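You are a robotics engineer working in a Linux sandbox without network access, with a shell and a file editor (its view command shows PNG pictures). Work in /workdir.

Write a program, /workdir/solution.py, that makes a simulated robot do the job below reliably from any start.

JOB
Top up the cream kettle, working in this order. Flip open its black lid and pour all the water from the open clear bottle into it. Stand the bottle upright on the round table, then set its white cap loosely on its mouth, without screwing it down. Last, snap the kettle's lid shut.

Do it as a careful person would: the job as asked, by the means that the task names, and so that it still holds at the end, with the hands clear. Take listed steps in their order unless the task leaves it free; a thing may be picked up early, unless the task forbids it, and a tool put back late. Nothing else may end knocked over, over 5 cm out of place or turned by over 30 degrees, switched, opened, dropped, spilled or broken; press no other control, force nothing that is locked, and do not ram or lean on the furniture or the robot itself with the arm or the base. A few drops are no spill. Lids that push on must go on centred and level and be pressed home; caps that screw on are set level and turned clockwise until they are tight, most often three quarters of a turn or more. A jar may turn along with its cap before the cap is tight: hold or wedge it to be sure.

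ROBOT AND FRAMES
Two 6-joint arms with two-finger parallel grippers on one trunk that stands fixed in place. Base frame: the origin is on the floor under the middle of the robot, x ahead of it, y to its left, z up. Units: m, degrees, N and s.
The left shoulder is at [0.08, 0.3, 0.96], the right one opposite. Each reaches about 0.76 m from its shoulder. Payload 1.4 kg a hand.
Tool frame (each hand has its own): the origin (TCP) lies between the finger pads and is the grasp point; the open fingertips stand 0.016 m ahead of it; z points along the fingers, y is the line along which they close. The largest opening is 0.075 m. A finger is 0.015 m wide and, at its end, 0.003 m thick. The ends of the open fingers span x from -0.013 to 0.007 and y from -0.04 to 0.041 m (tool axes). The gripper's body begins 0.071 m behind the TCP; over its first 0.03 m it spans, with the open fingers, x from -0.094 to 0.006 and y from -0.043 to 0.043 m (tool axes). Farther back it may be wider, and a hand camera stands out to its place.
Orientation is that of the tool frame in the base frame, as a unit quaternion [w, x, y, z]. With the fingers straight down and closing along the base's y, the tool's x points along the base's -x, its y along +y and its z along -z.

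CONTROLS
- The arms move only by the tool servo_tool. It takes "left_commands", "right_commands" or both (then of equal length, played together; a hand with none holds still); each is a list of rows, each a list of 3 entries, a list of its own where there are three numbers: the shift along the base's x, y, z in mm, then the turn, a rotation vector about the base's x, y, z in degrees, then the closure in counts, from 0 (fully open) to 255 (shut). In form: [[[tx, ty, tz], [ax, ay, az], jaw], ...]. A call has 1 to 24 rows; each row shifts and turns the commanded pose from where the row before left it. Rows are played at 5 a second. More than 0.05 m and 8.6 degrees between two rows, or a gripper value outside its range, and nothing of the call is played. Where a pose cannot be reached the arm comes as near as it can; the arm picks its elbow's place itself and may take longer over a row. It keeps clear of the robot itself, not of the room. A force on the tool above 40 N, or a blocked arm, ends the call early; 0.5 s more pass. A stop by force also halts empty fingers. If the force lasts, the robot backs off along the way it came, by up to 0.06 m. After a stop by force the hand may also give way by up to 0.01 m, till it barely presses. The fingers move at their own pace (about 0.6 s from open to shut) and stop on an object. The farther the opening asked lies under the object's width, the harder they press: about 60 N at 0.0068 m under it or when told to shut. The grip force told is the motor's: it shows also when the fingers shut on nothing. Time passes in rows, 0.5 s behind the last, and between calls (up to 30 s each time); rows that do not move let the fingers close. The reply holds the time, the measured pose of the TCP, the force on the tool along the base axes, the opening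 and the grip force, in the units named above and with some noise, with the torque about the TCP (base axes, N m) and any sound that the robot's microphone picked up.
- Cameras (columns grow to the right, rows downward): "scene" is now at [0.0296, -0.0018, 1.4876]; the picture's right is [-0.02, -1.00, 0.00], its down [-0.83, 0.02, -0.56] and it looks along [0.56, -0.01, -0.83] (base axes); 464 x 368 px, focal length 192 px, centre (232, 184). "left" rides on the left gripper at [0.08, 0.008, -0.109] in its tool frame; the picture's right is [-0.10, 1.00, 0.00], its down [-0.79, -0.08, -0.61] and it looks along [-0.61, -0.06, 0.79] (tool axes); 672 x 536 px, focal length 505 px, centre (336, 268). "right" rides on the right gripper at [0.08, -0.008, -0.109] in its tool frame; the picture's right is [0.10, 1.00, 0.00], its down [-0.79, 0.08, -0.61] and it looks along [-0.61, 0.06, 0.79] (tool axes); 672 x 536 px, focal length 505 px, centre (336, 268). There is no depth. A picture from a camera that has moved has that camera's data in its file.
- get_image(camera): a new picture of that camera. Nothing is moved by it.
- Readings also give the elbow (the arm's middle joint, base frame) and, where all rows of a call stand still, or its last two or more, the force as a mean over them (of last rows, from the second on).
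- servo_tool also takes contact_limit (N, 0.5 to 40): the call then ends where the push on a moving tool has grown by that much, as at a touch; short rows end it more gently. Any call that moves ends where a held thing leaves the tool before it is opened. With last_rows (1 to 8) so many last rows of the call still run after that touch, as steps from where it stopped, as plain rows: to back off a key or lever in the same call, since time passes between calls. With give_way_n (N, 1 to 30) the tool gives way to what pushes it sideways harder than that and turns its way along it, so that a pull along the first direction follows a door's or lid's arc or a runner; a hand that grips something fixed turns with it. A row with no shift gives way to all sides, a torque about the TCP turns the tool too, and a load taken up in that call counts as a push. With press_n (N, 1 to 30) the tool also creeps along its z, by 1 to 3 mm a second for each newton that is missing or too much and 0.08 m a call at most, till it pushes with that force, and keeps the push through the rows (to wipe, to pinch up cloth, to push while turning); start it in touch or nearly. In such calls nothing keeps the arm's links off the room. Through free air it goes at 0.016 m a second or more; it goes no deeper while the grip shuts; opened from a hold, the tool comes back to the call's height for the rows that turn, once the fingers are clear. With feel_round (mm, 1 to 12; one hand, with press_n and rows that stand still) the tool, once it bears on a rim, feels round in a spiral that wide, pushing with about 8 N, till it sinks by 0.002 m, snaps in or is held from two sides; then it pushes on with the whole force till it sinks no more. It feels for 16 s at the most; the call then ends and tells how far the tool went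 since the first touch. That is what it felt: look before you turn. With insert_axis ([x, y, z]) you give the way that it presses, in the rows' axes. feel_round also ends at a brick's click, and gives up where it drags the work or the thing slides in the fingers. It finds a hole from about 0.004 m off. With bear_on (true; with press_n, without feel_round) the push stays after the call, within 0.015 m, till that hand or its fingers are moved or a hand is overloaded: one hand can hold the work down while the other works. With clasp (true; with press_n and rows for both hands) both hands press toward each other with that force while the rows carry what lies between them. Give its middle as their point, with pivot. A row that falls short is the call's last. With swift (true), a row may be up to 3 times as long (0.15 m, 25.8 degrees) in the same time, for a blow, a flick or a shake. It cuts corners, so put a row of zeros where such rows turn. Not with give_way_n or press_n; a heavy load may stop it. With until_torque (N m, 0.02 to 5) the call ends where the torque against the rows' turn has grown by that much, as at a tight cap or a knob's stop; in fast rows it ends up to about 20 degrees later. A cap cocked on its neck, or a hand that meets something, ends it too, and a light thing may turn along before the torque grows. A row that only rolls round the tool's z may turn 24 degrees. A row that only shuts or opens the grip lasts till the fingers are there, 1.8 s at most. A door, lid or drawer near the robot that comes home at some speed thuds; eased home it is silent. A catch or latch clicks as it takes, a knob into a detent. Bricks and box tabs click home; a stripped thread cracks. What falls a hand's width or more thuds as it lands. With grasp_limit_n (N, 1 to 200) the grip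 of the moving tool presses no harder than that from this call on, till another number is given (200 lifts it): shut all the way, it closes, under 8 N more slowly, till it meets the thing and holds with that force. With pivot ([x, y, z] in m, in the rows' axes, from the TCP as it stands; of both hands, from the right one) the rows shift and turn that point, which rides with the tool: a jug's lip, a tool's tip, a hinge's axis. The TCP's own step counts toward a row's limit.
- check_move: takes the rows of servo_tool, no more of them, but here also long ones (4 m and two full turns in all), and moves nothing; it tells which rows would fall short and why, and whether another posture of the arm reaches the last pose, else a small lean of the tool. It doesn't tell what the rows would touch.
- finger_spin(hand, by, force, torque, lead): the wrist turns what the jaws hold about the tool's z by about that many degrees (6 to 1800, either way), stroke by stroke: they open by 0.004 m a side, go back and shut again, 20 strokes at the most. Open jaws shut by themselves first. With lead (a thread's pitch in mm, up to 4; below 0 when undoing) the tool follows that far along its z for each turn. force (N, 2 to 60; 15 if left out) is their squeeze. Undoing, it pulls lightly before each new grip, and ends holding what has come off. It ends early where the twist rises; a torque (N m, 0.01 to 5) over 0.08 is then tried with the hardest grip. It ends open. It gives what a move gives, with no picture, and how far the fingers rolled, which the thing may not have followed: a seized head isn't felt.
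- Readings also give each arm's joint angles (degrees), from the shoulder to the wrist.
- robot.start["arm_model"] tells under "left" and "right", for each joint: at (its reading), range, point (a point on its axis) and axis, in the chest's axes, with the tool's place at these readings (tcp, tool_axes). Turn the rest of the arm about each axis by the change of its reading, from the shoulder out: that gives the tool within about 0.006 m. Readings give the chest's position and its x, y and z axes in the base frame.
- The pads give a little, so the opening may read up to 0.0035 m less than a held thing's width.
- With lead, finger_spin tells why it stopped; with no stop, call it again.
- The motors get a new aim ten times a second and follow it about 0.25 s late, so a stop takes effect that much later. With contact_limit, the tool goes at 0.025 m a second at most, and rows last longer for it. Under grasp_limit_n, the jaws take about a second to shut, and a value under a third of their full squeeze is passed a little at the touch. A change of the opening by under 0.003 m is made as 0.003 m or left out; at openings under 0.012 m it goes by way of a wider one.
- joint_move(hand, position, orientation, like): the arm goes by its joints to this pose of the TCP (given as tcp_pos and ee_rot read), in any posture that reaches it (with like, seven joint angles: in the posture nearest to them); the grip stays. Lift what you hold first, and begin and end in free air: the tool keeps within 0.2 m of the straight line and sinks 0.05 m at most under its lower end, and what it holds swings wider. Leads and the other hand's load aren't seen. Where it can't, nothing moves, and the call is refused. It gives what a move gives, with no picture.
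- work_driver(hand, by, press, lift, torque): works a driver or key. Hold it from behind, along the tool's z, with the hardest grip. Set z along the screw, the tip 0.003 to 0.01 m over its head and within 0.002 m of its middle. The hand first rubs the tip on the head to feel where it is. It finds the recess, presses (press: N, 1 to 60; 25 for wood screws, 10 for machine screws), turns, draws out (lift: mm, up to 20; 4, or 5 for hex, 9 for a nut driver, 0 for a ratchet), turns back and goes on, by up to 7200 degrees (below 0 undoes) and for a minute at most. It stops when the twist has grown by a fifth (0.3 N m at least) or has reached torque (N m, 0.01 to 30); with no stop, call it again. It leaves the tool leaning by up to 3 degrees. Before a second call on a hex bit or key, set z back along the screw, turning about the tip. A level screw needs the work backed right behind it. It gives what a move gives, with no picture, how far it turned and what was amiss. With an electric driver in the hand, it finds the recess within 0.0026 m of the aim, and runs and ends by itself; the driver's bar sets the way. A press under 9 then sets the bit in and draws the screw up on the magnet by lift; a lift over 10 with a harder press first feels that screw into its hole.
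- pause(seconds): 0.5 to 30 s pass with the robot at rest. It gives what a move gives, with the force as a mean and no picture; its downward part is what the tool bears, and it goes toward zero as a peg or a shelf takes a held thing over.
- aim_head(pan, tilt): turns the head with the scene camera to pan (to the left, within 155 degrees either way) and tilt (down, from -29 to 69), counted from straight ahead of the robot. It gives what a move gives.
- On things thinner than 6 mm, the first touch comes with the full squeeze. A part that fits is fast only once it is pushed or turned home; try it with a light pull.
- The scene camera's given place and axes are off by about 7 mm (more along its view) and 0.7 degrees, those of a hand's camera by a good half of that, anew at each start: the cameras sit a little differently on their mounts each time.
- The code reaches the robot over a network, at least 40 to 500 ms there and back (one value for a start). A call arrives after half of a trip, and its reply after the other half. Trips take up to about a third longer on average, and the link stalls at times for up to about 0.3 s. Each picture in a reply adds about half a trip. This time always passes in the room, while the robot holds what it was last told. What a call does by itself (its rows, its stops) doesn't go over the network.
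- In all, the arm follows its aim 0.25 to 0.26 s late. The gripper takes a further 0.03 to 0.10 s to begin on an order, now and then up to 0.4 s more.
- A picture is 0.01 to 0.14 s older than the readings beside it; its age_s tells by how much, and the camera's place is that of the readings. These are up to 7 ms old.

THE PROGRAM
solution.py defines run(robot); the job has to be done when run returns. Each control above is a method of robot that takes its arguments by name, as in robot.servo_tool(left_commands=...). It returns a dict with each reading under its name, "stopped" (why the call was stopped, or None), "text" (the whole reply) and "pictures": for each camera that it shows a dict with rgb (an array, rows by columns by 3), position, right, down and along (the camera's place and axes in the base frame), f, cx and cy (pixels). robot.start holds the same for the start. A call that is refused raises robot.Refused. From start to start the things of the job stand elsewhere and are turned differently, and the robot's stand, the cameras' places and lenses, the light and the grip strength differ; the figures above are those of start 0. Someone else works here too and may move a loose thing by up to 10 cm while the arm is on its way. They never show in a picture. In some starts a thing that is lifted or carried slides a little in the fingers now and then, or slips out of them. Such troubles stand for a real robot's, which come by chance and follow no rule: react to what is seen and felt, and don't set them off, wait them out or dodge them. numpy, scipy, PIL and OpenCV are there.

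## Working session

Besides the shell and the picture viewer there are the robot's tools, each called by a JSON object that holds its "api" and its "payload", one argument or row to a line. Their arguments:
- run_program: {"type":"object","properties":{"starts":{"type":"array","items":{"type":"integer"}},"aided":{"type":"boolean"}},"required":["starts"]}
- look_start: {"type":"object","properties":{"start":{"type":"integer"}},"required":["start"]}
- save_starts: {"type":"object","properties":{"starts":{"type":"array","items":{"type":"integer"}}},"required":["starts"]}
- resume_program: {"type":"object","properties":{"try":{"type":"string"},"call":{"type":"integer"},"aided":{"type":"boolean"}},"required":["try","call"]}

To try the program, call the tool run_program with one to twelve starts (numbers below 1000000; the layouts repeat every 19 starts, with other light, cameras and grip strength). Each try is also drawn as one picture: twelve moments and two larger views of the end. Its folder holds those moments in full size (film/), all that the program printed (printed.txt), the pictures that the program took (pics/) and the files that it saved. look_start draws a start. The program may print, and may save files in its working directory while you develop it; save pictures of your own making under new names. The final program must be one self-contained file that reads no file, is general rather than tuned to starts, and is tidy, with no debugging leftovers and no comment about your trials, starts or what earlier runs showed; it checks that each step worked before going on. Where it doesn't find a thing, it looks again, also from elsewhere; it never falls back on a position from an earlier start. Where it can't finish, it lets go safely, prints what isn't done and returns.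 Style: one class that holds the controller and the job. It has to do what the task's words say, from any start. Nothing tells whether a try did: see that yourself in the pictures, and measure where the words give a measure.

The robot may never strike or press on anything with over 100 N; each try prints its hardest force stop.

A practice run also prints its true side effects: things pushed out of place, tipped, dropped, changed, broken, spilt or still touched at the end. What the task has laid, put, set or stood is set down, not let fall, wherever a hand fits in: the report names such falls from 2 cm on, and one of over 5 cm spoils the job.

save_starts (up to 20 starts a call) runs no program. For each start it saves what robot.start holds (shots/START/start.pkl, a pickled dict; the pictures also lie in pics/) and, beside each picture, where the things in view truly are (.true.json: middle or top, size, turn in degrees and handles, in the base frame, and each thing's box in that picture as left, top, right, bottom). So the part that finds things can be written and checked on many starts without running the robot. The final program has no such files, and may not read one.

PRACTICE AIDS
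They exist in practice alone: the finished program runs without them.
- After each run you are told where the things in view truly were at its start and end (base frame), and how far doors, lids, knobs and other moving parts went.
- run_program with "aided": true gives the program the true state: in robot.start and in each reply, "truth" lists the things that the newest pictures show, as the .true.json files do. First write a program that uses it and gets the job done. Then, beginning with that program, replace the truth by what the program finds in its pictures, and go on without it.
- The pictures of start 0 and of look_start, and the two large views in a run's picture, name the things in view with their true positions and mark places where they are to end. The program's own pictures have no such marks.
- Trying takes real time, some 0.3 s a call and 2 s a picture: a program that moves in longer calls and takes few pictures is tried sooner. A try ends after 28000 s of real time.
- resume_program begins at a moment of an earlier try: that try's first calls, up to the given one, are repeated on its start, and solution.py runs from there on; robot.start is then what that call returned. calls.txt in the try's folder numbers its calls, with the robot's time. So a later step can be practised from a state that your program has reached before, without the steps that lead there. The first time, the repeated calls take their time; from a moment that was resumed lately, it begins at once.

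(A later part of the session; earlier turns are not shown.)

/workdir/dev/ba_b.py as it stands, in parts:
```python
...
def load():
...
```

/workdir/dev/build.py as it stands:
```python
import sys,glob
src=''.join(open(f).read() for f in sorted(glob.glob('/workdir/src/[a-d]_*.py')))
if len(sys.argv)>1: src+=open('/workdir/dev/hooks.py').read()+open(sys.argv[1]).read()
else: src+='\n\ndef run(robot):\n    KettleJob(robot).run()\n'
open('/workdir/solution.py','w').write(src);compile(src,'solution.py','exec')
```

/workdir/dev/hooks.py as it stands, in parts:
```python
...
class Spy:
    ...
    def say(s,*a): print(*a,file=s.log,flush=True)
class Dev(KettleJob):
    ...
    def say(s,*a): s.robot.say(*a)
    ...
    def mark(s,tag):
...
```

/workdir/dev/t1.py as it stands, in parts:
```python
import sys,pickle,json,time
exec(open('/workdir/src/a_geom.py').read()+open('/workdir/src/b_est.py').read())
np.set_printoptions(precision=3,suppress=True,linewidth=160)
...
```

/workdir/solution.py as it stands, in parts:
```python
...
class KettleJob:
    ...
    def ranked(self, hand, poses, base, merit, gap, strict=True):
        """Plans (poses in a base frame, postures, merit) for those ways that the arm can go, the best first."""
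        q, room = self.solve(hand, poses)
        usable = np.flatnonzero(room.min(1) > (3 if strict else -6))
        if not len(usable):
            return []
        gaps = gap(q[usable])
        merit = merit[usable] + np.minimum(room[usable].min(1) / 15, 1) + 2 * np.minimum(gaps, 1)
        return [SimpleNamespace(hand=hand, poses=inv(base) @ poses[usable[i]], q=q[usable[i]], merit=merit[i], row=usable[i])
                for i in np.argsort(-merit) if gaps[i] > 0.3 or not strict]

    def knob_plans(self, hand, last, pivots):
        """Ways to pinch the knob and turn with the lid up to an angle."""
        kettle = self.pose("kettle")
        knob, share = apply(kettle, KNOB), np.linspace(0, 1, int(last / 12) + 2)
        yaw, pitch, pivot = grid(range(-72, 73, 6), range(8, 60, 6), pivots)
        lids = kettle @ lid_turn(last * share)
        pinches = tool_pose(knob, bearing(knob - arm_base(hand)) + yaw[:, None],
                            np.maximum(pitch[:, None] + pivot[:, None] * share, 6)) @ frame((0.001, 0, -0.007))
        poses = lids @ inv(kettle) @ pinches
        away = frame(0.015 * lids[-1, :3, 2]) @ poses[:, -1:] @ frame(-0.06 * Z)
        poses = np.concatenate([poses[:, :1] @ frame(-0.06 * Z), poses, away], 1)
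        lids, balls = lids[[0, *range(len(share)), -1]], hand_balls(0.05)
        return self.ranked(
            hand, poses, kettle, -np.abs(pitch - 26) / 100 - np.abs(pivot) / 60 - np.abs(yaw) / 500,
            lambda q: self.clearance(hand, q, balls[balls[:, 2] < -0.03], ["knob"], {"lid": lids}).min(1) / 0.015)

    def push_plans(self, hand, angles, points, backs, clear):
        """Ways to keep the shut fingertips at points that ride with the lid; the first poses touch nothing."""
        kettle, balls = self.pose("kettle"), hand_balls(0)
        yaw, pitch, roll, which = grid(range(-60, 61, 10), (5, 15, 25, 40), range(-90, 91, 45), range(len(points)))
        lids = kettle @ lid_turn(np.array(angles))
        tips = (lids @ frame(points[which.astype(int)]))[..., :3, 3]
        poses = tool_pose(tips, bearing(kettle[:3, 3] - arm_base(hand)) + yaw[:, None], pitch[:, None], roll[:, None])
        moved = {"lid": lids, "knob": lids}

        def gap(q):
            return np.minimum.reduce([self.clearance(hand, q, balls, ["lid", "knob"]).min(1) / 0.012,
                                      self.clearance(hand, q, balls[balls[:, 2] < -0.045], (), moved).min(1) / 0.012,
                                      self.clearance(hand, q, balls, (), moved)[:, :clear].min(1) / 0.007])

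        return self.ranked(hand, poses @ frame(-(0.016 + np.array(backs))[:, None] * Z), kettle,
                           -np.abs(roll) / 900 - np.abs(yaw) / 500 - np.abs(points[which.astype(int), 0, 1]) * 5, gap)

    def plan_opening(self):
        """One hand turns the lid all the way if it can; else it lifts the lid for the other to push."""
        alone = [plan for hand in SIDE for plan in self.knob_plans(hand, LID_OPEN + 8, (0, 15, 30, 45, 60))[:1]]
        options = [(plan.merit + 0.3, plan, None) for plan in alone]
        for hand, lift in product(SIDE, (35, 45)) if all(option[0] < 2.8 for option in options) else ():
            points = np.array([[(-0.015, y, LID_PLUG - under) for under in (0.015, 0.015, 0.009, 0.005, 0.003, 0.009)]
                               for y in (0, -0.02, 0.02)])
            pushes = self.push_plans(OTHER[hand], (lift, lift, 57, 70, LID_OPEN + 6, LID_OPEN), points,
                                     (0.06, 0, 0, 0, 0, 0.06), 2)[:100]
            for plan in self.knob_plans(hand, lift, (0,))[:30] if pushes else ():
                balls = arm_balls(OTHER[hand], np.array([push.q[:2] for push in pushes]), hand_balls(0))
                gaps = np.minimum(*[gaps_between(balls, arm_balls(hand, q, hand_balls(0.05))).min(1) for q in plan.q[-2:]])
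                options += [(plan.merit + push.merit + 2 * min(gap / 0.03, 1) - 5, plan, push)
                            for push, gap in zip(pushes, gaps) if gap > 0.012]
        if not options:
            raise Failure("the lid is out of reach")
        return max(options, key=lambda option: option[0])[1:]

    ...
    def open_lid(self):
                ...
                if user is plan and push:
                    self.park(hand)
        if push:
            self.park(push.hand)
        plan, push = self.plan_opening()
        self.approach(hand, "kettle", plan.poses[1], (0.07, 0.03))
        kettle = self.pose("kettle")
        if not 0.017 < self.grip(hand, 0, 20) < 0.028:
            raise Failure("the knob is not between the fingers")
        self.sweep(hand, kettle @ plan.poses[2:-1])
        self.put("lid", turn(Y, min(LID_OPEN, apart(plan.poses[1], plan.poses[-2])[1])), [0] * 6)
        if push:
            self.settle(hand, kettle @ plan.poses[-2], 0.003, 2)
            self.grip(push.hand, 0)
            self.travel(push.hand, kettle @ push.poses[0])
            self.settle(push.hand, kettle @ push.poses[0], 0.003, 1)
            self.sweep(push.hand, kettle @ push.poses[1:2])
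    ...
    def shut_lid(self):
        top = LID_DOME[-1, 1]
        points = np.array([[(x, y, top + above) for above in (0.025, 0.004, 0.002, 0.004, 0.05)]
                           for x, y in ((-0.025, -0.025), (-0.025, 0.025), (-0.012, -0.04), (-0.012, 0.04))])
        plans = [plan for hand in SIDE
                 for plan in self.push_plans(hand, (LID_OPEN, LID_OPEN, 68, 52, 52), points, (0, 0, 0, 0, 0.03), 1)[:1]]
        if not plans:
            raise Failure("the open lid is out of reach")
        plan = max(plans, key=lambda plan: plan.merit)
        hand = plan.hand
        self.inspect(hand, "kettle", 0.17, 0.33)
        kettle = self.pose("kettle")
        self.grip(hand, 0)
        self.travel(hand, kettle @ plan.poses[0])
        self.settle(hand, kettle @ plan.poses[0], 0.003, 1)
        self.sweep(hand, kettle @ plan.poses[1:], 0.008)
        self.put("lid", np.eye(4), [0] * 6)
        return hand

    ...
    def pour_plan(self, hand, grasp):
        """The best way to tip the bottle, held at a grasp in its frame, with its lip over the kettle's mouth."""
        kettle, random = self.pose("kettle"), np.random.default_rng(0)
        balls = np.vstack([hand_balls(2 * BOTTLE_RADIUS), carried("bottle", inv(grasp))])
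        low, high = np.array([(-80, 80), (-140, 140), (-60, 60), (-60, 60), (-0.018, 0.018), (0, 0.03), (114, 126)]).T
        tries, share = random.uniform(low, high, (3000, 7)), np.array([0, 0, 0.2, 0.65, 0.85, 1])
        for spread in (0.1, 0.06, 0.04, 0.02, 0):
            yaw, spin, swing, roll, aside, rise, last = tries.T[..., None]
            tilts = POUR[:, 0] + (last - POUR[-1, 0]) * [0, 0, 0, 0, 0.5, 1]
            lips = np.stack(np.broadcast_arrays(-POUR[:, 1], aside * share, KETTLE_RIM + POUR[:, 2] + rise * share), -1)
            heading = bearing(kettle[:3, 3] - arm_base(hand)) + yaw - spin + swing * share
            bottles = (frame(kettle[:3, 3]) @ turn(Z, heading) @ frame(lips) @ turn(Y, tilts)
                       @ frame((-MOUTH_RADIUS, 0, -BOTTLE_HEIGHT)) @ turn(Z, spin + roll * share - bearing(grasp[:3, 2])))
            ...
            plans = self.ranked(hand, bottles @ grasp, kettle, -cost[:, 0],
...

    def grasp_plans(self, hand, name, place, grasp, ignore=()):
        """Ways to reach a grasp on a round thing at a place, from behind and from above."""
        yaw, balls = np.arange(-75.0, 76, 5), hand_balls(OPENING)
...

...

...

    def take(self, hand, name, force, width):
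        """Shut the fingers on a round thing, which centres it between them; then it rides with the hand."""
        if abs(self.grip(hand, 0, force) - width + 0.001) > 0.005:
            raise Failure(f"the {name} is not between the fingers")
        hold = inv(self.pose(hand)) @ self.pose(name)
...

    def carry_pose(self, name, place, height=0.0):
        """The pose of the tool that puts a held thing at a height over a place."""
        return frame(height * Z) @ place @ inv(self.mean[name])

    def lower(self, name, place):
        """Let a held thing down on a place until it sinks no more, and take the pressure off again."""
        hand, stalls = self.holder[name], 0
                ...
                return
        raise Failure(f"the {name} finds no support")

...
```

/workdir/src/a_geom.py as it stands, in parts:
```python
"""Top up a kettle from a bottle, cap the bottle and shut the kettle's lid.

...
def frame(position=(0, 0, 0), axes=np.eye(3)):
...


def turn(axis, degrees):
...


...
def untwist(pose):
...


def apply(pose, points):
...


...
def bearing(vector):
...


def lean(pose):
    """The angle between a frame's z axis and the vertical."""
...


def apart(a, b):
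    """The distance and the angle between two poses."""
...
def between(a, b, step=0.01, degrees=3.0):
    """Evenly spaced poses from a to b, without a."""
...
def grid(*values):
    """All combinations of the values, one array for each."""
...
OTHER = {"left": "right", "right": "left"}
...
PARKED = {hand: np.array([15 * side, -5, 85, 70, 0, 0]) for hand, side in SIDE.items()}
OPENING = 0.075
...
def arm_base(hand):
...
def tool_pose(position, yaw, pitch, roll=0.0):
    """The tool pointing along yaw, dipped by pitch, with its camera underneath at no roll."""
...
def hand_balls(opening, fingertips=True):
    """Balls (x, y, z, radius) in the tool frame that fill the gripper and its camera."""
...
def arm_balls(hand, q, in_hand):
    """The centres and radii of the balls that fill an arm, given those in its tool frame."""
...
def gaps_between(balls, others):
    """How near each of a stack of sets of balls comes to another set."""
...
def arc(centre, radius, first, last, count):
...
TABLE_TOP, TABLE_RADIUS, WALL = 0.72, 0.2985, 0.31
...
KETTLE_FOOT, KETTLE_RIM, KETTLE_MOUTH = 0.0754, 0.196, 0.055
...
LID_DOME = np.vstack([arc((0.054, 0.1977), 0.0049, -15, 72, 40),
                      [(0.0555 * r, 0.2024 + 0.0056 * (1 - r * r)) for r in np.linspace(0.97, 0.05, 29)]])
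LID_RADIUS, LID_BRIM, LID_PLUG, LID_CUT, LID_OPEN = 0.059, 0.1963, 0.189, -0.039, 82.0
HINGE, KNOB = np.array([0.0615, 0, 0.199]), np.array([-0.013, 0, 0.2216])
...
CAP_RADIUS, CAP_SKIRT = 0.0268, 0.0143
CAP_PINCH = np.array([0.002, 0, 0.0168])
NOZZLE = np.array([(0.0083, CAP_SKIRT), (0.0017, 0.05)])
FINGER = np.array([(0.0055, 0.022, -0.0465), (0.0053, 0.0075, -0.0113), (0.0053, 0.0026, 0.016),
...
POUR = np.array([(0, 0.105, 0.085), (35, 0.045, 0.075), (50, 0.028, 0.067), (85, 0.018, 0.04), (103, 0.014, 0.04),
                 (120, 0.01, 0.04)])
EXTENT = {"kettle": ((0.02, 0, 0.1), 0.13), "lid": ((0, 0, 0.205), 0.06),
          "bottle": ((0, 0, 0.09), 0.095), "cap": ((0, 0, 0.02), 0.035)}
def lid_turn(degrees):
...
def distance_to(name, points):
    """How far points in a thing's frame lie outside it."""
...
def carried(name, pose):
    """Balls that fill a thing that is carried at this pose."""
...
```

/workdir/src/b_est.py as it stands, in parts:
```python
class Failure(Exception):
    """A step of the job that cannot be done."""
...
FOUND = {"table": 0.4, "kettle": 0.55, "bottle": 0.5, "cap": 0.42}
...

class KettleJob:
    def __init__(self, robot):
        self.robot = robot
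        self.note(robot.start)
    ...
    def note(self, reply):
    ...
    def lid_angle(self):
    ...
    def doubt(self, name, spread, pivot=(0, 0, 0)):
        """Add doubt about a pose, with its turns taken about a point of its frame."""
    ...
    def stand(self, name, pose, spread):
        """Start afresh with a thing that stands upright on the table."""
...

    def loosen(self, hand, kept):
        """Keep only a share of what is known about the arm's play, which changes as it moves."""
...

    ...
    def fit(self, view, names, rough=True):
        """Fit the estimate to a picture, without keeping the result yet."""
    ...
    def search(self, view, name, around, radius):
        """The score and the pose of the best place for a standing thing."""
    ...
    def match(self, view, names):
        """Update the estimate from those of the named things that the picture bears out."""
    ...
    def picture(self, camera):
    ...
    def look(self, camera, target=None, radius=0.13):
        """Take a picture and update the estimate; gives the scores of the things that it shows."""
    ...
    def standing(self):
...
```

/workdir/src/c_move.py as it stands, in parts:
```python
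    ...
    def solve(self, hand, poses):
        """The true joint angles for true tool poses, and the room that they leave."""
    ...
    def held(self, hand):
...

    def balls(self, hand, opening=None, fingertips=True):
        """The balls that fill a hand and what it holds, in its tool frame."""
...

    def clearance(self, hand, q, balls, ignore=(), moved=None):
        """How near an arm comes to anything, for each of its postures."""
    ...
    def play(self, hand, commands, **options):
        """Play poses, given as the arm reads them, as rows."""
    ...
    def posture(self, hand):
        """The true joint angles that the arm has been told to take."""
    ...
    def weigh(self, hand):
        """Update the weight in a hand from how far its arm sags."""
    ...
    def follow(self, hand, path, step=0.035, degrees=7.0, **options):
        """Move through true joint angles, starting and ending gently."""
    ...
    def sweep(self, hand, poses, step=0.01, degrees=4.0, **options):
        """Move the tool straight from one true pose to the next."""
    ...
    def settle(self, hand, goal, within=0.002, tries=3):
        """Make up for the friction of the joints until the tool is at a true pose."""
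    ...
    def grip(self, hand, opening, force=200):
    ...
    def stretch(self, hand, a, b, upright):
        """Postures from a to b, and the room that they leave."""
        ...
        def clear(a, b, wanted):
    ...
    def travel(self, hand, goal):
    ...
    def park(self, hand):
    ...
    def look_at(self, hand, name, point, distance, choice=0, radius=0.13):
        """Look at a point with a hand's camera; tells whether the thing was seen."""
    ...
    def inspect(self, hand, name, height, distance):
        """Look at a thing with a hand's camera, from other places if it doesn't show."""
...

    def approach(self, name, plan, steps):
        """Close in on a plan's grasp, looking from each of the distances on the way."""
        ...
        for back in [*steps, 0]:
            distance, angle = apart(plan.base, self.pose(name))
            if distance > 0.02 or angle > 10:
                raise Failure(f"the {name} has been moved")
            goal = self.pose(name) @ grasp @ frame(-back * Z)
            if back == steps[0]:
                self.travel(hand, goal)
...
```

```bash
cd /workdir; cp -r src src_old1; cat dev/p5.py; cat > src/d_job.py <<'EOF'

    # ------------------------------------------------------------ finding the things

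    def survey(self):
        """Lift the hands out of the view, then find the table and the things on it."""
        if not self.known:
            for hand in SIDE:
                self.match(self.picture(hand), [hand])
                self.sweep(hand, [tool_pose(self.pose(hand)[:3, 3] + [-0.03, 0.04 * SIDE[hand], 0.1], 0, 80)], 0.04, 7)
                self.follow(hand, self.stretch(hand, self.posture(hand), PARKED[hand], False)[0])
        for pan, tilt in ((0, 50), (-15, 42), (15, 58)):
            self.note(self.robot.aim_head(pan=pan, tilt=tilt))
            view, self.known, scores = self.picture("scene"), [], []
            for name in FOUND:
                score, place = self.search(view, name, (0.6, 0, 0) if name == "table" else self.mean["table"][:3, 3], 0.3)
                self.stand(name, place, 15)
                scores.append(score / FOUND[name])
            self.set_lid(0)
            if min(scores[:2]) > 0.8:
                self.match(view, self.known)
                return self.find(self.standing())
        raise Failure("the table with the kettle is not to be seen")

    def find(self, names):
        """Make sure of standing things with the hands' cameras, searching the whole table if need be."""
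        corners = self.pose("table")[:3, 3] + np.insert(arc(0, 0.17, 210, 510, 6), 2, 0, 1)
        for name in names:
            for attempt, corner in enumerate([None, None, *corners]):
                point = apply(self.pose(name), EXTENT[name][0]) if corner is None else corner
                hand = min((hand for hand in SIDE if not self.held(hand)), key=lambda hand: norm(point - arm_base(hand)))
                if not self.held(OTHER[hand]):
                    self.park(OTHER[hand])
                if self.look_at(hand, name, point, 0.34, 12 * (attempt == 1), 2 * TABLE_RADIUS):
                    break
            else:
                raise Failure(f"the {name} is not to be found")

    # ------------------------------------------------------------ the lid

    def ranked(self, hand, poses, base, merit, gap, strict=True):
        """Plans (poses in a base frame, postures, merit) for those ways that the arm can go, the best first."""
        q, room = self.solve(hand, poses)
        usable = np.flatnonzero(room.min(1) > (3 if strict else -6))
        if not len(usable):
            return []
        gaps = gap(q[usable])
        merit = merit[usable] + np.minimum(room[usable].min(1) / 15, 1) + 2 * np.minimum(gaps, 1)
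        return [SimpleNamespace(hand=hand, base=base, poses=inv(base) @ poses[usable[i]], q=q[usable[i]], merit=merit[i],
                                row=usable[i])
                for i in np.argsort(-merit) if gaps[i] > 0.3 or not strict]

    def knob_plans(self, hand, last, pivots):
        """Ways to pinch the knob and turn with the lid up to an angle."""
        kettle = self.pose("kettle")
        knob, share = apply(kettle, KNOB), np.linspace(0, 1, int(last / 12) + 2)
        yaw, pitch, pivot = grid(range(-72, 73, 6), range(8, 60, 6), pivots)
        lids = kettle @ lid_turn(last * share)
        pinches = tool_pose(knob, bearing(knob - arm_base(hand)) + yaw[:, None],
                            np.maximum(pitch[:, None] + pivot[:, None] * share, 6)) @ frame((0.001, 0, -0.007))
        poses = lids @ inv(kettle) @ pinches
        away = frame(0.015 * lids[-1, :3, 2]) @ poses[:, -1:] @ frame(-0.06 * Z)
        poses = np.concatenate([poses[:, :1] @ frame(-0.06 * Z), poses, away], 1)
        lids, balls = lids[[0, *range(len(share)), -1]], hand_balls(0.05)
        return self.ranked(
            hand, poses, kettle, -np.abs(pitch - 26) / 100 - np.abs(pivot) / 60 - np.abs(yaw) / 500,
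            lambda q: self.clearance(hand, q, balls[balls[:, 2] < -0.03], ["knob"], {"lid": lids}).min(1) / 0.015)

    def push_plans(self, hand, angles, points, backs, clear):
        """Ways to keep the shut fingertips at points that ride with the lid; the first poses touch nothing."""
        kettle, balls = self.pose("kettle"), hand_balls(0)
        yaw, pitch, roll, which = grid(range(-60, 61, 10), (5, 15, 25, 40), range(-90, 91, 45), range(len(points)))
        lids = kettle @ lid_turn(np.array(angles))
        tips = (lids @ frame(points[which.astype(int)]))[..., :3, 3]
        poses = tool_pose(tips, bearing(kettle[:3, 3] - arm_base(hand)) + yaw[:, None], pitch[:, None], roll[:, None])
        moved = {"lid": lids, "knob": lids}

        def gap(q):
            return np.minimum.reduce([self.clearance(hand, q, balls, ["lid", "knob"]).min(1) / 0.012,
                                      self.clearance(hand, q, balls[balls[:, 2] < -0.045], (), moved).min(1) / 0.012,
                                      self.clearance(hand, q, balls, (), moved)[:, :clear].min(1) / 0.007])

        return self.ranked(hand, poses @ frame(-(0.016 + np.array(backs))[:, None] * Z), kettle,
                           -np.abs(roll) / 900 - np.abs(yaw) / 500 - np.abs(points[which.astype(int), 0, 1]) * 5, gap)

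    def plan_opening(self):
        """One hand turns the lid all the way if it can; else it lifts the lid for the other to push."""
        options = [SimpleNamespace(merit=plan.merit + 0.3, pull=plan, push=None)
                   for hand in SIDE for plan in self.knob_plans(hand, LID_OPEN + 8, (0, 15, 30, 45, 60))[:1]]
        for hand, lift in product(SIDE, (35, 45)) if all(option.merit < 2.8 for option in options) else ():
            points = np.array([[(-0.015, y, LID_PLUG - under) for under in (0.018, 0.018, 0.012, 0.008, 0.006, 0.012)]
                               for y in (0, -0.02, 0.02)])
            pushes = self.push_plans(OTHER[hand], (lift, lift, 57, 70, LID_OPEN + 6, LID_OPEN), points,
                                     (0.06, 0, 0, 0, 0, 0.06), 2)[:100]
            for plan in self.knob_plans(hand, lift, (0,))[:30] if pushes else ():
                balls = arm_balls(OTHER[hand], np.array([push.q[:2] for push in pushes]), hand_balls(0))
                gaps = np.minimum(*[gaps_between(balls, arm_balls(hand, q, hand_balls(0.05))).min(1) for q in plan.q[-2:]])
                options += [SimpleNamespace(merit=plan.merit + push.merit + 2 * min(gap / 0.03, 1) - 5, pull=plan, push=push)
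                            for push, gap in zip(pushes, gaps) if gap > 0.012]
        option = best(options, "the lid is out of reach")
        return option.pull, option.push

    def lid_is_open(self, hand):
        """Look whether the lid is open or shut, and keep the angle that fits the pictures."""
        lead = 0.0
        for attempt in range(4):
            expected = self.lid_angle()
            if attempt % 2 or not self.look_at(hand, "kettle", apply(self.pose("kettle"), 0.17 * Z), 0.33, 12 * attempt):
                self.park(hand)
                self.look("scene", "kettle")
            for angle, sign in ((0, -1), (LID_OPEN, 1)):
                self.set_lid(angle, 2)
                lead += sign * self.fit(self.view, ["lid"]).scores["lid"]
            self.set_lid(expected if abs(lead) < 0.3 else LID_OPEN * (lead > 0))
            if abs(lead) >= 0.3:
                return lead > 0
        raise Failure("the lid is not to be seen")

    def open_lid(self):
        if self.lid_angle() > 0 and self.lid_is_open(self.free_hand()):
            return
        pull, push = self.plan_opening()
        hand = pull.hand
        if push:
            self.park(hand)
            self.inspect(push.hand, "kettle", 0.12, 0.34)
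        self.park(OTHER[hand])
        self.inspect(hand, "kettle", 0.12, 0.34)
        self.approach("kettle", pull, (0.07, 0.03))
        kettle = self.pose("kettle")
        if not 0.017 < self.grip(hand, 0, 20) < 0.028:
            raise Failure("the knob is not between the fingers")
        self.set_lid(apart(pull.poses[1], pull.poses[-2])[1] if push else LID_OPEN)
        self.sweep(hand, kettle @ pull.poses[2:-1])
        if push:
            self.settle(hand, kettle @ pull.poses[-2], 0.003, 2)
            self.grip(push.hand, 0)
            self.travel(push.hand, kettle @ push.poses[0])
            self.settle(push.hand, kettle @ push.poses[0], 0.003, 1)
            self.sweep(push.hand, kettle @ push.poses[1:2])
            self.settle(push.hand, kettle @ push.poses[1], 0.003, 1)
        self.grip(hand, 0.05)
        self.sweep(hand, kettle @ pull.poses[-1:], 0.015)
        if push:
            self.park(hand)
            self.set_lid(LID_OPEN)
            self.sweep(push.hand, kettle @ push.poses[2:-1], 0.008)
            self.sweep(push.hand, kettle @ push.poses[-1:], 0.015)
            self.grip(push.hand, OPENING)
        self.grip(hand, OPENING)
        self.doubt("kettle", (2, 2, 0, 0, 0, 1))
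        if not self.lid_is_open((push or pull).hand):
            raise Failure("the lid has not stayed open")

    def shut_lid(self):
        """Push the lid past its balance, from where it snaps shut by itself."""
        top = LID_DOME[-1, 1]
        points = np.array([[(x, y, top + above) for above in (0.025, 0.004, 0.002, 0.004, 0.05)]
                           for x, y in ((-0.025, -0.025), (-0.025, 0.025), (-0.012, -0.04), (-0.012, 0.04))])
        for hand in SIDE:
            self.park(hand)
        plan = best([plan for hand in SIDE for plan in self.push_plans(
            hand, (LID_OPEN, LID_OPEN, 68, 52, 52), points, (0, 0, 0, 0, 0.03), 1)[:1]], "the open lid is out of reach")
        hand = plan.hand
        if not self.lid_is_open(hand):
            return
        kettle = self.unmoved("kettle", plan)
        self.grip(hand, 0)
        self.travel(hand, kettle @ plan.poses[0])
        self.settle(hand, kettle @ plan.poses[0], 0.003, 1)
        self.heard = ""
        self.sweep(hand, kettle @ plan.poses[1:], 0.008)
        self.set_lid(0 if "click" in self.heard else LID_OPEN)
        self.grip(hand, OPENING)
        if self.lid_is_open(hand):
            raise Failure("the lid is still open")

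    # ------------------------------------------------------------ picking up and setting down

    def grasp_plans(self, hand, name, place, grasp, ignore=(), strict=True):
        """Ways to reach a grasp on a round thing at a place, from behind and from above."""
        yaw, balls = np.arange(-75.0, 76, 5), hand_balls(OPENING)
        heading = bearing(place[:3, 3] - arm_base(hand)) + yaw - bearing(grasp[:3, 2])
        grasps = frame(place[:3, 3]) @ turn(Z, heading) @ grasp
        poses = np.stack([grasps @ frame(-0.09 * Z), grasps, frame(0.05 * Z) @ grasps], 1)

        def gap(q):
            return np.minimum(self.clearance(hand, q, balls, [name, "table", *ignore]),
                              self.clearance(hand, q, balls[balls[:, 2] < -0.035], [name, *ignore])).min(1) / 0.02

        return self.ranked(hand, poses, place, -(yaw / 90) ** 2, gap, strict)

    def take(self, hand, name, force):
        """Shut the fingers on a round thing, which centres it between them; then it rides with the hand."""
        if abs(self.grip(hand, 0, force) - WIDTH[name] + 0.001) > 0.005:
            raise Failure(f"the {name} is not between the fingers")
        hold = inv(self.pose(hand)) @ self.pose(name)
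        self.holder[name] = hand
        self.put(name, frame(hold[:3, 3] * [1, 0, 1]) @ turn(Y, bearing(hold[[2, 0], 2])), (2, 1, 2, 0.7, 1.5, 0))

    def allow_for_sliding(self, name):
        self.doubt(name, (3, 0.5, 4, 0.7, 4, 0), inv(self.mean[name])[:3, 3])

    def carry_pose(self, name, place, height=0.0):
        """The pose of the tool that puts a held thing at a height over a place."""
        return frame(height * Z) @ place @ inv(self.mean[name])

    def lower(self, name, place):
        """Let a held thing down on a place until it sinks no more, and take the pressure off again."""
        hand, stalls = self.holder[name], 0
        for height in np.arange(0.004, -0.04, -0.004):
            before = self.read[hand][2, 3]
            self.sweep(hand, [self.carry_pose(name, place, height)])
            stalls = stalls + 1 if before - self.read[hand][2, 3] < 0.001 else 0
            if stalls > 1 and height < -0.006:
                self.sweep(hand, [self.pose(hand)])
                return
        raise Failure(f"the {name} finds no support")

    def let_go(self, name, support=None):
        """Open the fingers and back away from a thing that rests on the table or on a support."""
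        hand, pose = self.holder[name], self.pose(name)
        self.holder[name], self.load[hand] = support, 0.0
        if support:
            self.put(name, inv(self.pose(support)) @ pose, (2, 2, 2, 3, 3, 0))
        else:
            self.stand(name, pose, 4)
        self.grip(hand, OPENING)
        self.sweep(hand, [frame(0.01 * Z) @ self.pose(hand) @ frame(-0.075 * Z)], 0.012)

    def free_spot(self, name):
        """A place on the table for a held thing that leaves room for what is still to do."""
        hand, centre = self.holder[name], self.pose("table")[:3, 3]
        spots = grid(*[np.arange(-0.18, 0.19, 0.03)] * 2, [0]).T
        spots = centre + spots[norm(spots, axis=1) < 0.185]
        gaps = np.array([distance_to(other, apply(inv(self.pose(other)), spots + 0.01 * Z)) for other in self.standing()])
        reach = sum(np.abs(norm((spots - arm_base(side))[:, :2], axis=1) - 0.5) for side in (hand, "left", "right"))
        merit, options = 2 * np.minimum(gaps / 0.14, 1).sum(0) - 2 * reach, []
        for i in [i for i in np.argsort(-merit) if gaps[:, i].min() > 0.065][:36:2]:
            for plan in self.grasp_plans(hand, name, frame(spots[i]), inv(self.mean[name]), strict=False)[:1]:
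                capping = self.cap_plans(frame(spots[i] + BOTTLE_HEIGHT * Z)) if name == "bottle" else []
                plan.merit += merit[i] + max((pick.merit for pick in capping), default=0)
                options.append(plan)
        plan = best(options, f"there is no free place for the {name}")
        return plan.base @ plan.poses[1] @ self.mean[name]

    def set_down(self, name):
        hand, place = self.holder[name], self.free_spot(name)
        self.travel(hand, self.carry_pose(name, place, 0.05))
        self.weigh(hand)
        if name == "bottle":
            self.watch_bottle()
        self.settle(hand, self.carry_pose(name, place, 0.03), 0.004, 1)
        self.sweep(hand, [self.carry_pose(name, place, 0.008)])
        self.lower(name, place)
        self.let_go(name)

    # ------------------------------------------------------------ the bottle

    def pour_plan(self, hand, grasp):
        """The best way to tip the bottle, held at a grasp in its frame, with its lip over the kettle's mouth."""
        kettle, random = self.pose("kettle"), np.random.default_rng(0)
        balls = np.vstack([hand_balls(WIDTH["bottle"]), carried("bottle", inv(grasp))])
        low, high = np.array([(-80, 80), (-140, 140), (-60, 60), (-60, 60), (-0.018, 0.018), (0, 0.03), (114, 126)]).T
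        tries, share = random.uniform(low, high, (3000, 7)), np.array([0, 0, 0.2, 0.65, 0.85, 1])
        for spread in (0.1, 0.06, 0.04, 0.02, 0):
            yaw, spin, swing, roll, aside, rise, last = tries.T[..., None]
            tilts = POUR[:, 0] + (last - POUR[-1, 0]) * [0, 0, 0, 0, 0.5, 1]
            lips = np.stack(np.broadcast_arrays(-POUR[:, 1], aside * share, KETTLE_RIM + POUR[:, 2] + rise * share), -1)
            heading = bearing(kettle[:3, 3] - arm_base(hand)) + yaw - spin + swing * share
            bottles = (frame(kettle[:3, 3]) @ turn(Z, heading) @ frame(lips) @ turn(Y, tilts)
                       @ frame((-MOUTH_RADIUS, 0, -BOTTLE_HEIGHT)) @ turn(Z, spin + roll * share - bearing(grasp[:3, 2])))
            cost = (swing / 130) ** 2 + (roll / 130) ** 2 + (aside / 0.035) ** 2 + (rise / 0.07) ** 2 + ((126 - last) / 22) ** 2
            plans = self.ranked(hand, bottles @ grasp, kettle, -cost[:, 0],
                                lambda q: self.clearance(hand, q, balls, ["bottle"]).min(1) / 0.018, spread < 0.05)
            if not plans:
                return None
            fittest = tries[[plan.row for plan in plans[:12]]]
            tries = np.repeat(fittest, 300 // len(fittest), 0)
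            tries = np.vstack([fittest, np.clip(tries + random.normal(size=tries.shape) * spread * (high - low), low, high)])
        return plans[0]

    def pick_bottle(self):
        """Take the bottle with the hand and at the height that suit the pouring best."""
        options = []
        for hand in SIDE:
            self.park(hand)
        for hand, (pitch, height) in product(SIDE, BOTTLE_GRASPS):
            grasp = tool_pose(height * Z, 0, pitch)
            for plan in self.grasp_plans(hand, "bottle", self.pose("bottle"), grasp)[:1]:
                pouring = self.pour_plan(hand, grasp)
                plan.merit += 2 * (pouring.merit if pouring else 0) - 10 * height
                options.append(plan)
        plan = best(options, "the bottle is out of reach")
        self.inspect(plan.hand, "bottle", 0.09, 0.33)
        self.approach("bottle", plan, (0.09, 0.05))
        self.take(plan.hand, "bottle", 30)
        self.load[plan.hand] = 2.5
        self.sweep(plan.hand, [frame(0.05 * Z) @ self.pose(plan.hand)])
        self.weigh(plan.hand)

    def watch_bottle(self):
        """Measure with the free hand's camera how the bottle sits in the fingers."""
        watcher = self.free_hand()
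        self.allow_for_sliding("bottle")
        self.inspect(watcher, "bottle", 0.09, 0.3)
        self.park(watcher)

    def bring_to_kettle(self):
        """Hold the bottle upright at the start of a way to pour; gives the poses of that way."""
        hand = self.holder["bottle"]
        for attempt in range(4):
            plan = self.pour_plan(hand, inv(self.mean["bottle"]))
            if not plan:
                self.set_down("bottle")
                raise Failure(f"the {hand} hand cannot pour from this grasp")
            hold = self.mean["bottle"]
            self.travel(hand, plan.base @ plan.poses[0])
            self.weigh(hand)
            self.settle(hand, plan.base @ plan.poses[0], 0.005, 1)
            if not attempt:
                self.watch_bottle()
            seen, kettle = self.look("scene", "kettle"), self.pose("kettle")
            if "kettle" not in seen:
                self.inspect(OTHER[hand], "kettle", 0.12, 0.34)
                self.park(OTHER[hand])
            if all(np.less(apart(a, b), (0.012, 6)).all() for a, b in ((plan.base, kettle), (hold, self.mean["bottle"]))):
                return self.pose("kettle") @ plan.poses @ hold @ inv(self.mean["bottle"])
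        raise Failure("the kettle does not keep its place")

    def tip_bottle(self, poses):
        """Tip the bottle slowly, making up for the weight that it loses, and bring it upright again."""
        hand, done = self.holder["bottle"], [poses[0]]
        try:
            for pose in np.concatenate([poses[1:2], *[between(a, b, 1, 9) for a, b in zip(poses[1:], poses[2:])]]):
                self.sweep(hand, [pose], 0.01, 2.5)
                done.append(pose)
                self.play(hand, [self.command[hand]] * 3)
                self.weigh(hand)
            self.play(hand, [self.command[hand]] * 18)
            return self.pose(hand)
        finally:
            self.sweep(hand, done[::-1], 0.02, 6)

    def pour(self):
        if not self.holder["bottle"]:
            self.pick_bottle()
        tipped = self.tip_bottle(self.bring_to_kettle())
        self.watch_bottle()
        if lean(tipped @ self.mean["bottle"]) < 110:
            raise Failure("the bottle has not been tipped far enough")

    def stand_bottle(self):
        hand = self.holder["bottle"]
        if hand:
            self.set_down("bottle")
        self.inspect(hand or self.free_hand(), "bottle", 0.09, 0.3)

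    # ------------------------------------------------------------ the cap

    def mouth(self):
        return self.pose("bottle") @ frame(BOTTLE_HEIGHT * Z)

    def cap_plans(self, mouth):
        """Ways to pick the cap up from which it can be set on a mouth."""
        picks = []
        for hand, pitch in product(SIDE, (50, 58, 66, 74)):
            grasp = tool_pose(0.0015 * Z, 0, pitch) @ frame(-CAP_PINCH)
            for pick in self.grasp_plans(hand, "cap", self.pose("cap"), grasp, ["bottle"] * bool(self.holder["cap"]))[:1]:
                for put in self.grasp_plans(hand, "cap", mouth, grasp, ["bottle"])[:1]:
                    pick.merit += put.merit - abs(pitch - 66) / 60
                    picks.append(pick)
        return picks

    def pick_cap(self):
        for hand in SIDE:
            self.park(hand)
        plan = best(self.cap_plans(self.mouth()), "the cap is out of reach")
        hand = plan.hand
        self.inspect(hand, "cap", 0.01, 0.25)
        self.approach("cap", plan, (0.08, 0.035))
        self.look(hand, "cap")
        self.take(hand, "cap", 10)
        self.look(hand, "cap")
        self.sweep(hand, [frame(0.05 * Z) @ self.pose(hand)])

    def cap_is_seated(self):
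        seat = inv(self.mouth()) @ self.pose("cap")
        return norm(seat[:2, 3]) < 0.004 and seat[2, 3] < -0.004 and lean(seat) < 6

    def cap_bottle(self):
        if self.holder["cap"] not in SIDE:
            self.pick_cap()
        hand = self.holder["cap"]
        plan = best(self.grasp_plans(hand, "cap", self.mouth(), inv(self.mean["cap"]), ["bottle"], False),
                    "the bottle's mouth is out of reach")
        spin = turn(Z, bearing((plan.poses[1] @ self.mean["cap"])[:2, 0]))
        self.travel(hand, self.carry_pose("cap", plan.base @ spin, 0.05))
        self.allow_for_sliding("cap")
        for height in (0.025, 0.012, 0.012, None):
            if not {"bottle", "cap"} <= set(self.look(hand, "bottle")):
                raise Failure("the cap and the bottle are not both in view")
            self.unmoved("bottle", plan, frame(BOTTLE_HEIGHT * Z))
            if height:
                self.sweep(hand, [self.carry_pose("cap", self.mouth() @ spin, height)])
                self.settle(hand, self.carry_pose("cap", self.mouth() @ spin, height), 0.001, 2)
        self.lower("cap", self.mouth() @ spin)
        self.look(hand)
        if not self.cap_is_seated():
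            raise Failure("the cap does not go on")
        self.let_go("cap", "bottle")
        self.inspect(hand, "cap", 0.0, 0.22)
        if not self.cap_is_seated():
            raise Failure("the cap sits askew")

    # ------------------------------------------------------------ the job

    def withdraw(self):
        """Note what has slipped from the fingers, and get the hands out of the way."""
        for hand in SIDE:
            self.command[hand], self.trim[hand] = self.command[hand], np.zeros(6)
            self.play(hand, [self.command[hand]] * 4)
            name = self.held(hand)
            if name and self.state[hand + "_width"] < WIDTH[name] - 0.012:
                self.stand(name, self.pose(name), 20)
                self.holder[name], self.load[hand] = None, 0.0
            if self.held(hand):
                self.sweep(hand, [frame(0.04 * Z) @ self.pose(hand)])
                continue
            self.grip(hand, OPENING)
            if self.clearance(hand, self.posture(hand), self.balls(hand)) < 0.025:
                self.sweep(hand, [self.pose(hand) @ frame(-0.06 * Z)])
        for hand in SIDE:
            if not self.held(hand):
                self.park(hand)

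    def run(self):
        steps = [(self.survey, "find the kettle, the bottle and its cap"), (self.open_lid, "open the kettle's lid"),
                 (self.pour, "pour the water into the kettle"), (self.stand_bottle, "stand the bottle on the table"),
                 (self.cap_bottle, "set the cap on the bottle"), (self.shut_lid, "shut the kettle's lid")]
        for index, (step, text) in enumerate(steps):
            for attempt in range(6):
                try:
                    if attempt:
                        self.withdraw()
                        if index:
                            self.find(self.standing())
                    step()
                    break
                except (Failure, self.robot.Refused) as trouble:
                    print(f"Trying to {text}: {trouble}.")
            else:
                print("Not done: " + "; ".join(text for _, text in steps[index:]) + ".")
                break
        else:
            print("The kettle is topped up and shut, and the bottle stands on the table with its cap on.")
        self.finish()

    def finish(self):
        """Set down whatever is still held and leave the hands clear."""
        try:
            self.withdraw()
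            for name in filter(None, map(self.held, SIDE)):
                self.set_down(name)
            self.withdraw()
        except (Failure, self.robot.Refused) as trouble:
            print(f"The hands could not be cleared: {trouble}.")
EOF
python3 - <<'EOF'
import re
p='/workdir/src/a_geom.py';s=open(p).read()
s=s.replace("0.059, 0.1963, 0.189, -0.039, 82.0","0.059, 0.1963, 0.1922, -0.039, 82.0")
s=s.replace("CAP_PINCH = np.array([0.002, 0, 0.0168])\n","""WIDTH = {"bottle": 2 * BOTTLE_RADIUS, "cap": 2 * CAP_RADIUS}
CAP_PINCH = np.array([0.002, 0, 0.0168])  # the point of the fingers that meets the cap's foot
BOTTLE_GRASPS = (2, 0.125), (8, 0.111), (15, 0.095)  # the tool's pitch and its height on the bottle
""")
open(p,'w').write(s)
p='/workdir/src/b_est.py';s=open(p).read()
s=s.replace('''

class KettleJob:''','''

def best(plans, trouble):
    if not plans:
        raise Failure(trouble)
    return max(plans, key=lambda plan: plan.merit)


class KettleJob:''')
s=s.replace('''    def loosen(self''','''    def set_lid(self, angle, spread=0):
        self.put("lid", turn(Y, angle), (0, 0, 0, 0, spread, 0))

    def loosen(self''')
open(p,'w').write(s)
p='/workdir/src/c_move.py';s=open(p).read()
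s=s.replace('''    def balls(self''','''    def free_hand(self):
        """A hand that holds nothing; of two, the one nearer to the kettle."""
        return min((hand for hand in SIDE if not self.held(hand)),
                   key=lambda hand: norm(self.pose("kettle")[:3, 3] - arm_base(hand)))

    def balls(self''')
s=s.replace('''    def approach(self''','''    def unmoved(self, name, plan, part=np.eye(4)):
        """The pose of a thing, provided that it is still about where a plan took it to be."""
        distance, angle = apart(plan.base, self.pose(name) @ part)
        if distance > 0.02 or angle > 10:
            raise Failure(f"the {name} has been moved")
        return self.pose(name)

    def approach(self''')
s=s.replace('''            distance, angle = apart(plan.base, self.pose(name))
            if distance > 0.02 or angle > 10:
                raise Failure(f"the {name} has been moved")
            goal = self.pose(name) @ grasp @ frame(-back * Z)
''','''            goal = self.unmoved(name, plan) @ grasp @ frame(-back * Z)
''')
open(p,'w').write(s)
EOF
cat >> dev/hooks.py <<'EOF'
def traced(name,mark=False):
    def f(s,*a,**k):
        t=time.time();s.say('>>',name,*[x for x in a if isinstance(x,str)])
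        try: r=getattr(KettleJob,name)(s,*a,**k)
        except Exception as e: s.say('!!',name,repr(e));raise
        s.say('<<',name,r if isinstance(r,(bool,np.bool_,float)) else '','%.1fs'%(time.time()-t))
        if mark: s.mark(name+str(s.robot.n))
        return r
    setattr(Dev,name,f)
for _n in 'survey open_lid pick_bottle bring_to_kettle pour stand_bottle pick_cap cap_bottle shut_lid withdraw'.split(): traced(_n,True)
for _n in 'find lid_is_open watch_bottle weigh set_down lower'.split(): traced(_n)
def _pp(s,hand,grasp):
    t=time.time();r=KettleJob.pour_plan(s,hand,grasp);s.say('   pour_plan',hand,grasp[2,3].round(3),r and round(r.merit,2),'%.1fs'%(time.time()-t));return r
Dev.pour_plan=_pp
def _seat(s):
    r=KettleJob.cap_is_seated(s);m=inv(s.mouth())@s.pose('cap');s.say('   seat',m[:3,3]*1000,lean(m),r);return r
Dev.cap_is_seated=_seat
def _wb(s):
    a=s.mean['bottle'];KettleJob.watch_bottle(s);g=inv(s.mean['bottle']);s.say('   hold change',untwist(inv(a)@s.mean['bottle'])*[1000,1000,1000,57.3,57.3,57.3],'grasp',g[:3,3],'tilt',lean(s.pose('bottle')),s.robot.truth.get('berry squeeze bottle',{}).get('tilt'))
Dev.watch_bottle=_wb
EOF
cat > dev/all.py <<'EOF'

def run(robot):
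    Dev(robot).run()
EOF
python3 dev/build.py dev/all.py; python3 -m pyflakes solution.py 2>/dev/null | head
```

```text
from sim import *
for s in range(19):
    tr=layout(s);job=make(tr);job.put('lid',turn(Y,82),[0]*6);t=time.time();o=[];best=None
    for h in SIDE:
        r=[];g=[]
        for p,z in ((2,.125),(8,.111),(15,.095)):
            G=tool_pose((0,0,z),0,p)
            pl=job.pour_plan(h,G);r.append(round(float(pl.merit),1) if pl else 0)
            sp=job.side_plans(h,tr['bottle'],G);g.append(round(float(sp[0].merit),1) if sp else 0)
            if sp and pl and (best is None or pl.merit>best.merit): best=pl
        o.append(h[0]+str(r)+str(g))
    print(s,round(bearing(tr['kettle'][:2,0])),*o,'%.1fs'%(time.time()-t),(best.par*[1,1,1,1,1000,1000,1]).round())
```

{"api": "run_program", "payload": {
  "starts": [5],
  "aided": true
}}

```text
start 5: the program ran to its end; ended at 403 s after 238 calls; force stops 0; side effects: berry squeeze/cap is still touched; picture: runs/015_start5/film.png
truly, at the start (base frame, m): kettle lid middle [0.551, 0.132, 0.919], turned to -0.0 degrees (shut 0.0, open 82.0); berry squeeze bottle middle [0.538, -0.138, 0.807], turned -5.0 degrees; kettle middle [0.559, 0.159, 0.818], turned 73.0 degrees; second bistro table top top [0.58, 0.0, 0.72], turned 0.0 degrees; berry squeeze bottle cap middle [0.42, -0.186, 0.745], turned 0.0 degrees; kettle switch middle [0.659, 0.153, 0.742], turned to -0.0 degrees (shut 0.0, open 14.0)
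truly, at the end (base frame, m): kettle lid middle [0.565, 0.18, 0.976], turned to 81.8 degrees (shut 0.0, open 82.0); berry squeeze bottle middle [0.573, -0.27, 0.977], turned 14.0 degrees; kettle middle [0.559, 0.159, 0.818], turned 73.0 degrees; second bistro table top top [0.58, 0.0, 0.72], turned 0.0 degrees; berry squeeze bottle cap middle [0.576, -0.27, 1.08], turned -19.0 degrees
truly, parts that move: kettle lid turns from 0 (shut) to 82 (open) degrees: -0 at the start, -0 to 82 on the way, 81.8 at the end; kettle switch turns from 0 (shut) to 14 (open) degrees: -0 at the start, -0 to -0 on the way, 0 at the end
Trying to set the cap on the bottle: the cap finds no support.
Trying to set the cap on the bottle: the cap and the bottle are not both in view.
Trying to set the cap on the bottle: the cap and the bottle are not both in view.
Trying to set the cap on the bottle: the bottle is not to be found.
Trying to set the cap on the bottle: the bottle is not to be found.
Trying to set the cap on the bottle: the bottle is not to be found.
Not done: set the cap on the bottle; shut the kettle's lid.
The hands could not be cleared: a move is out of reach.
```

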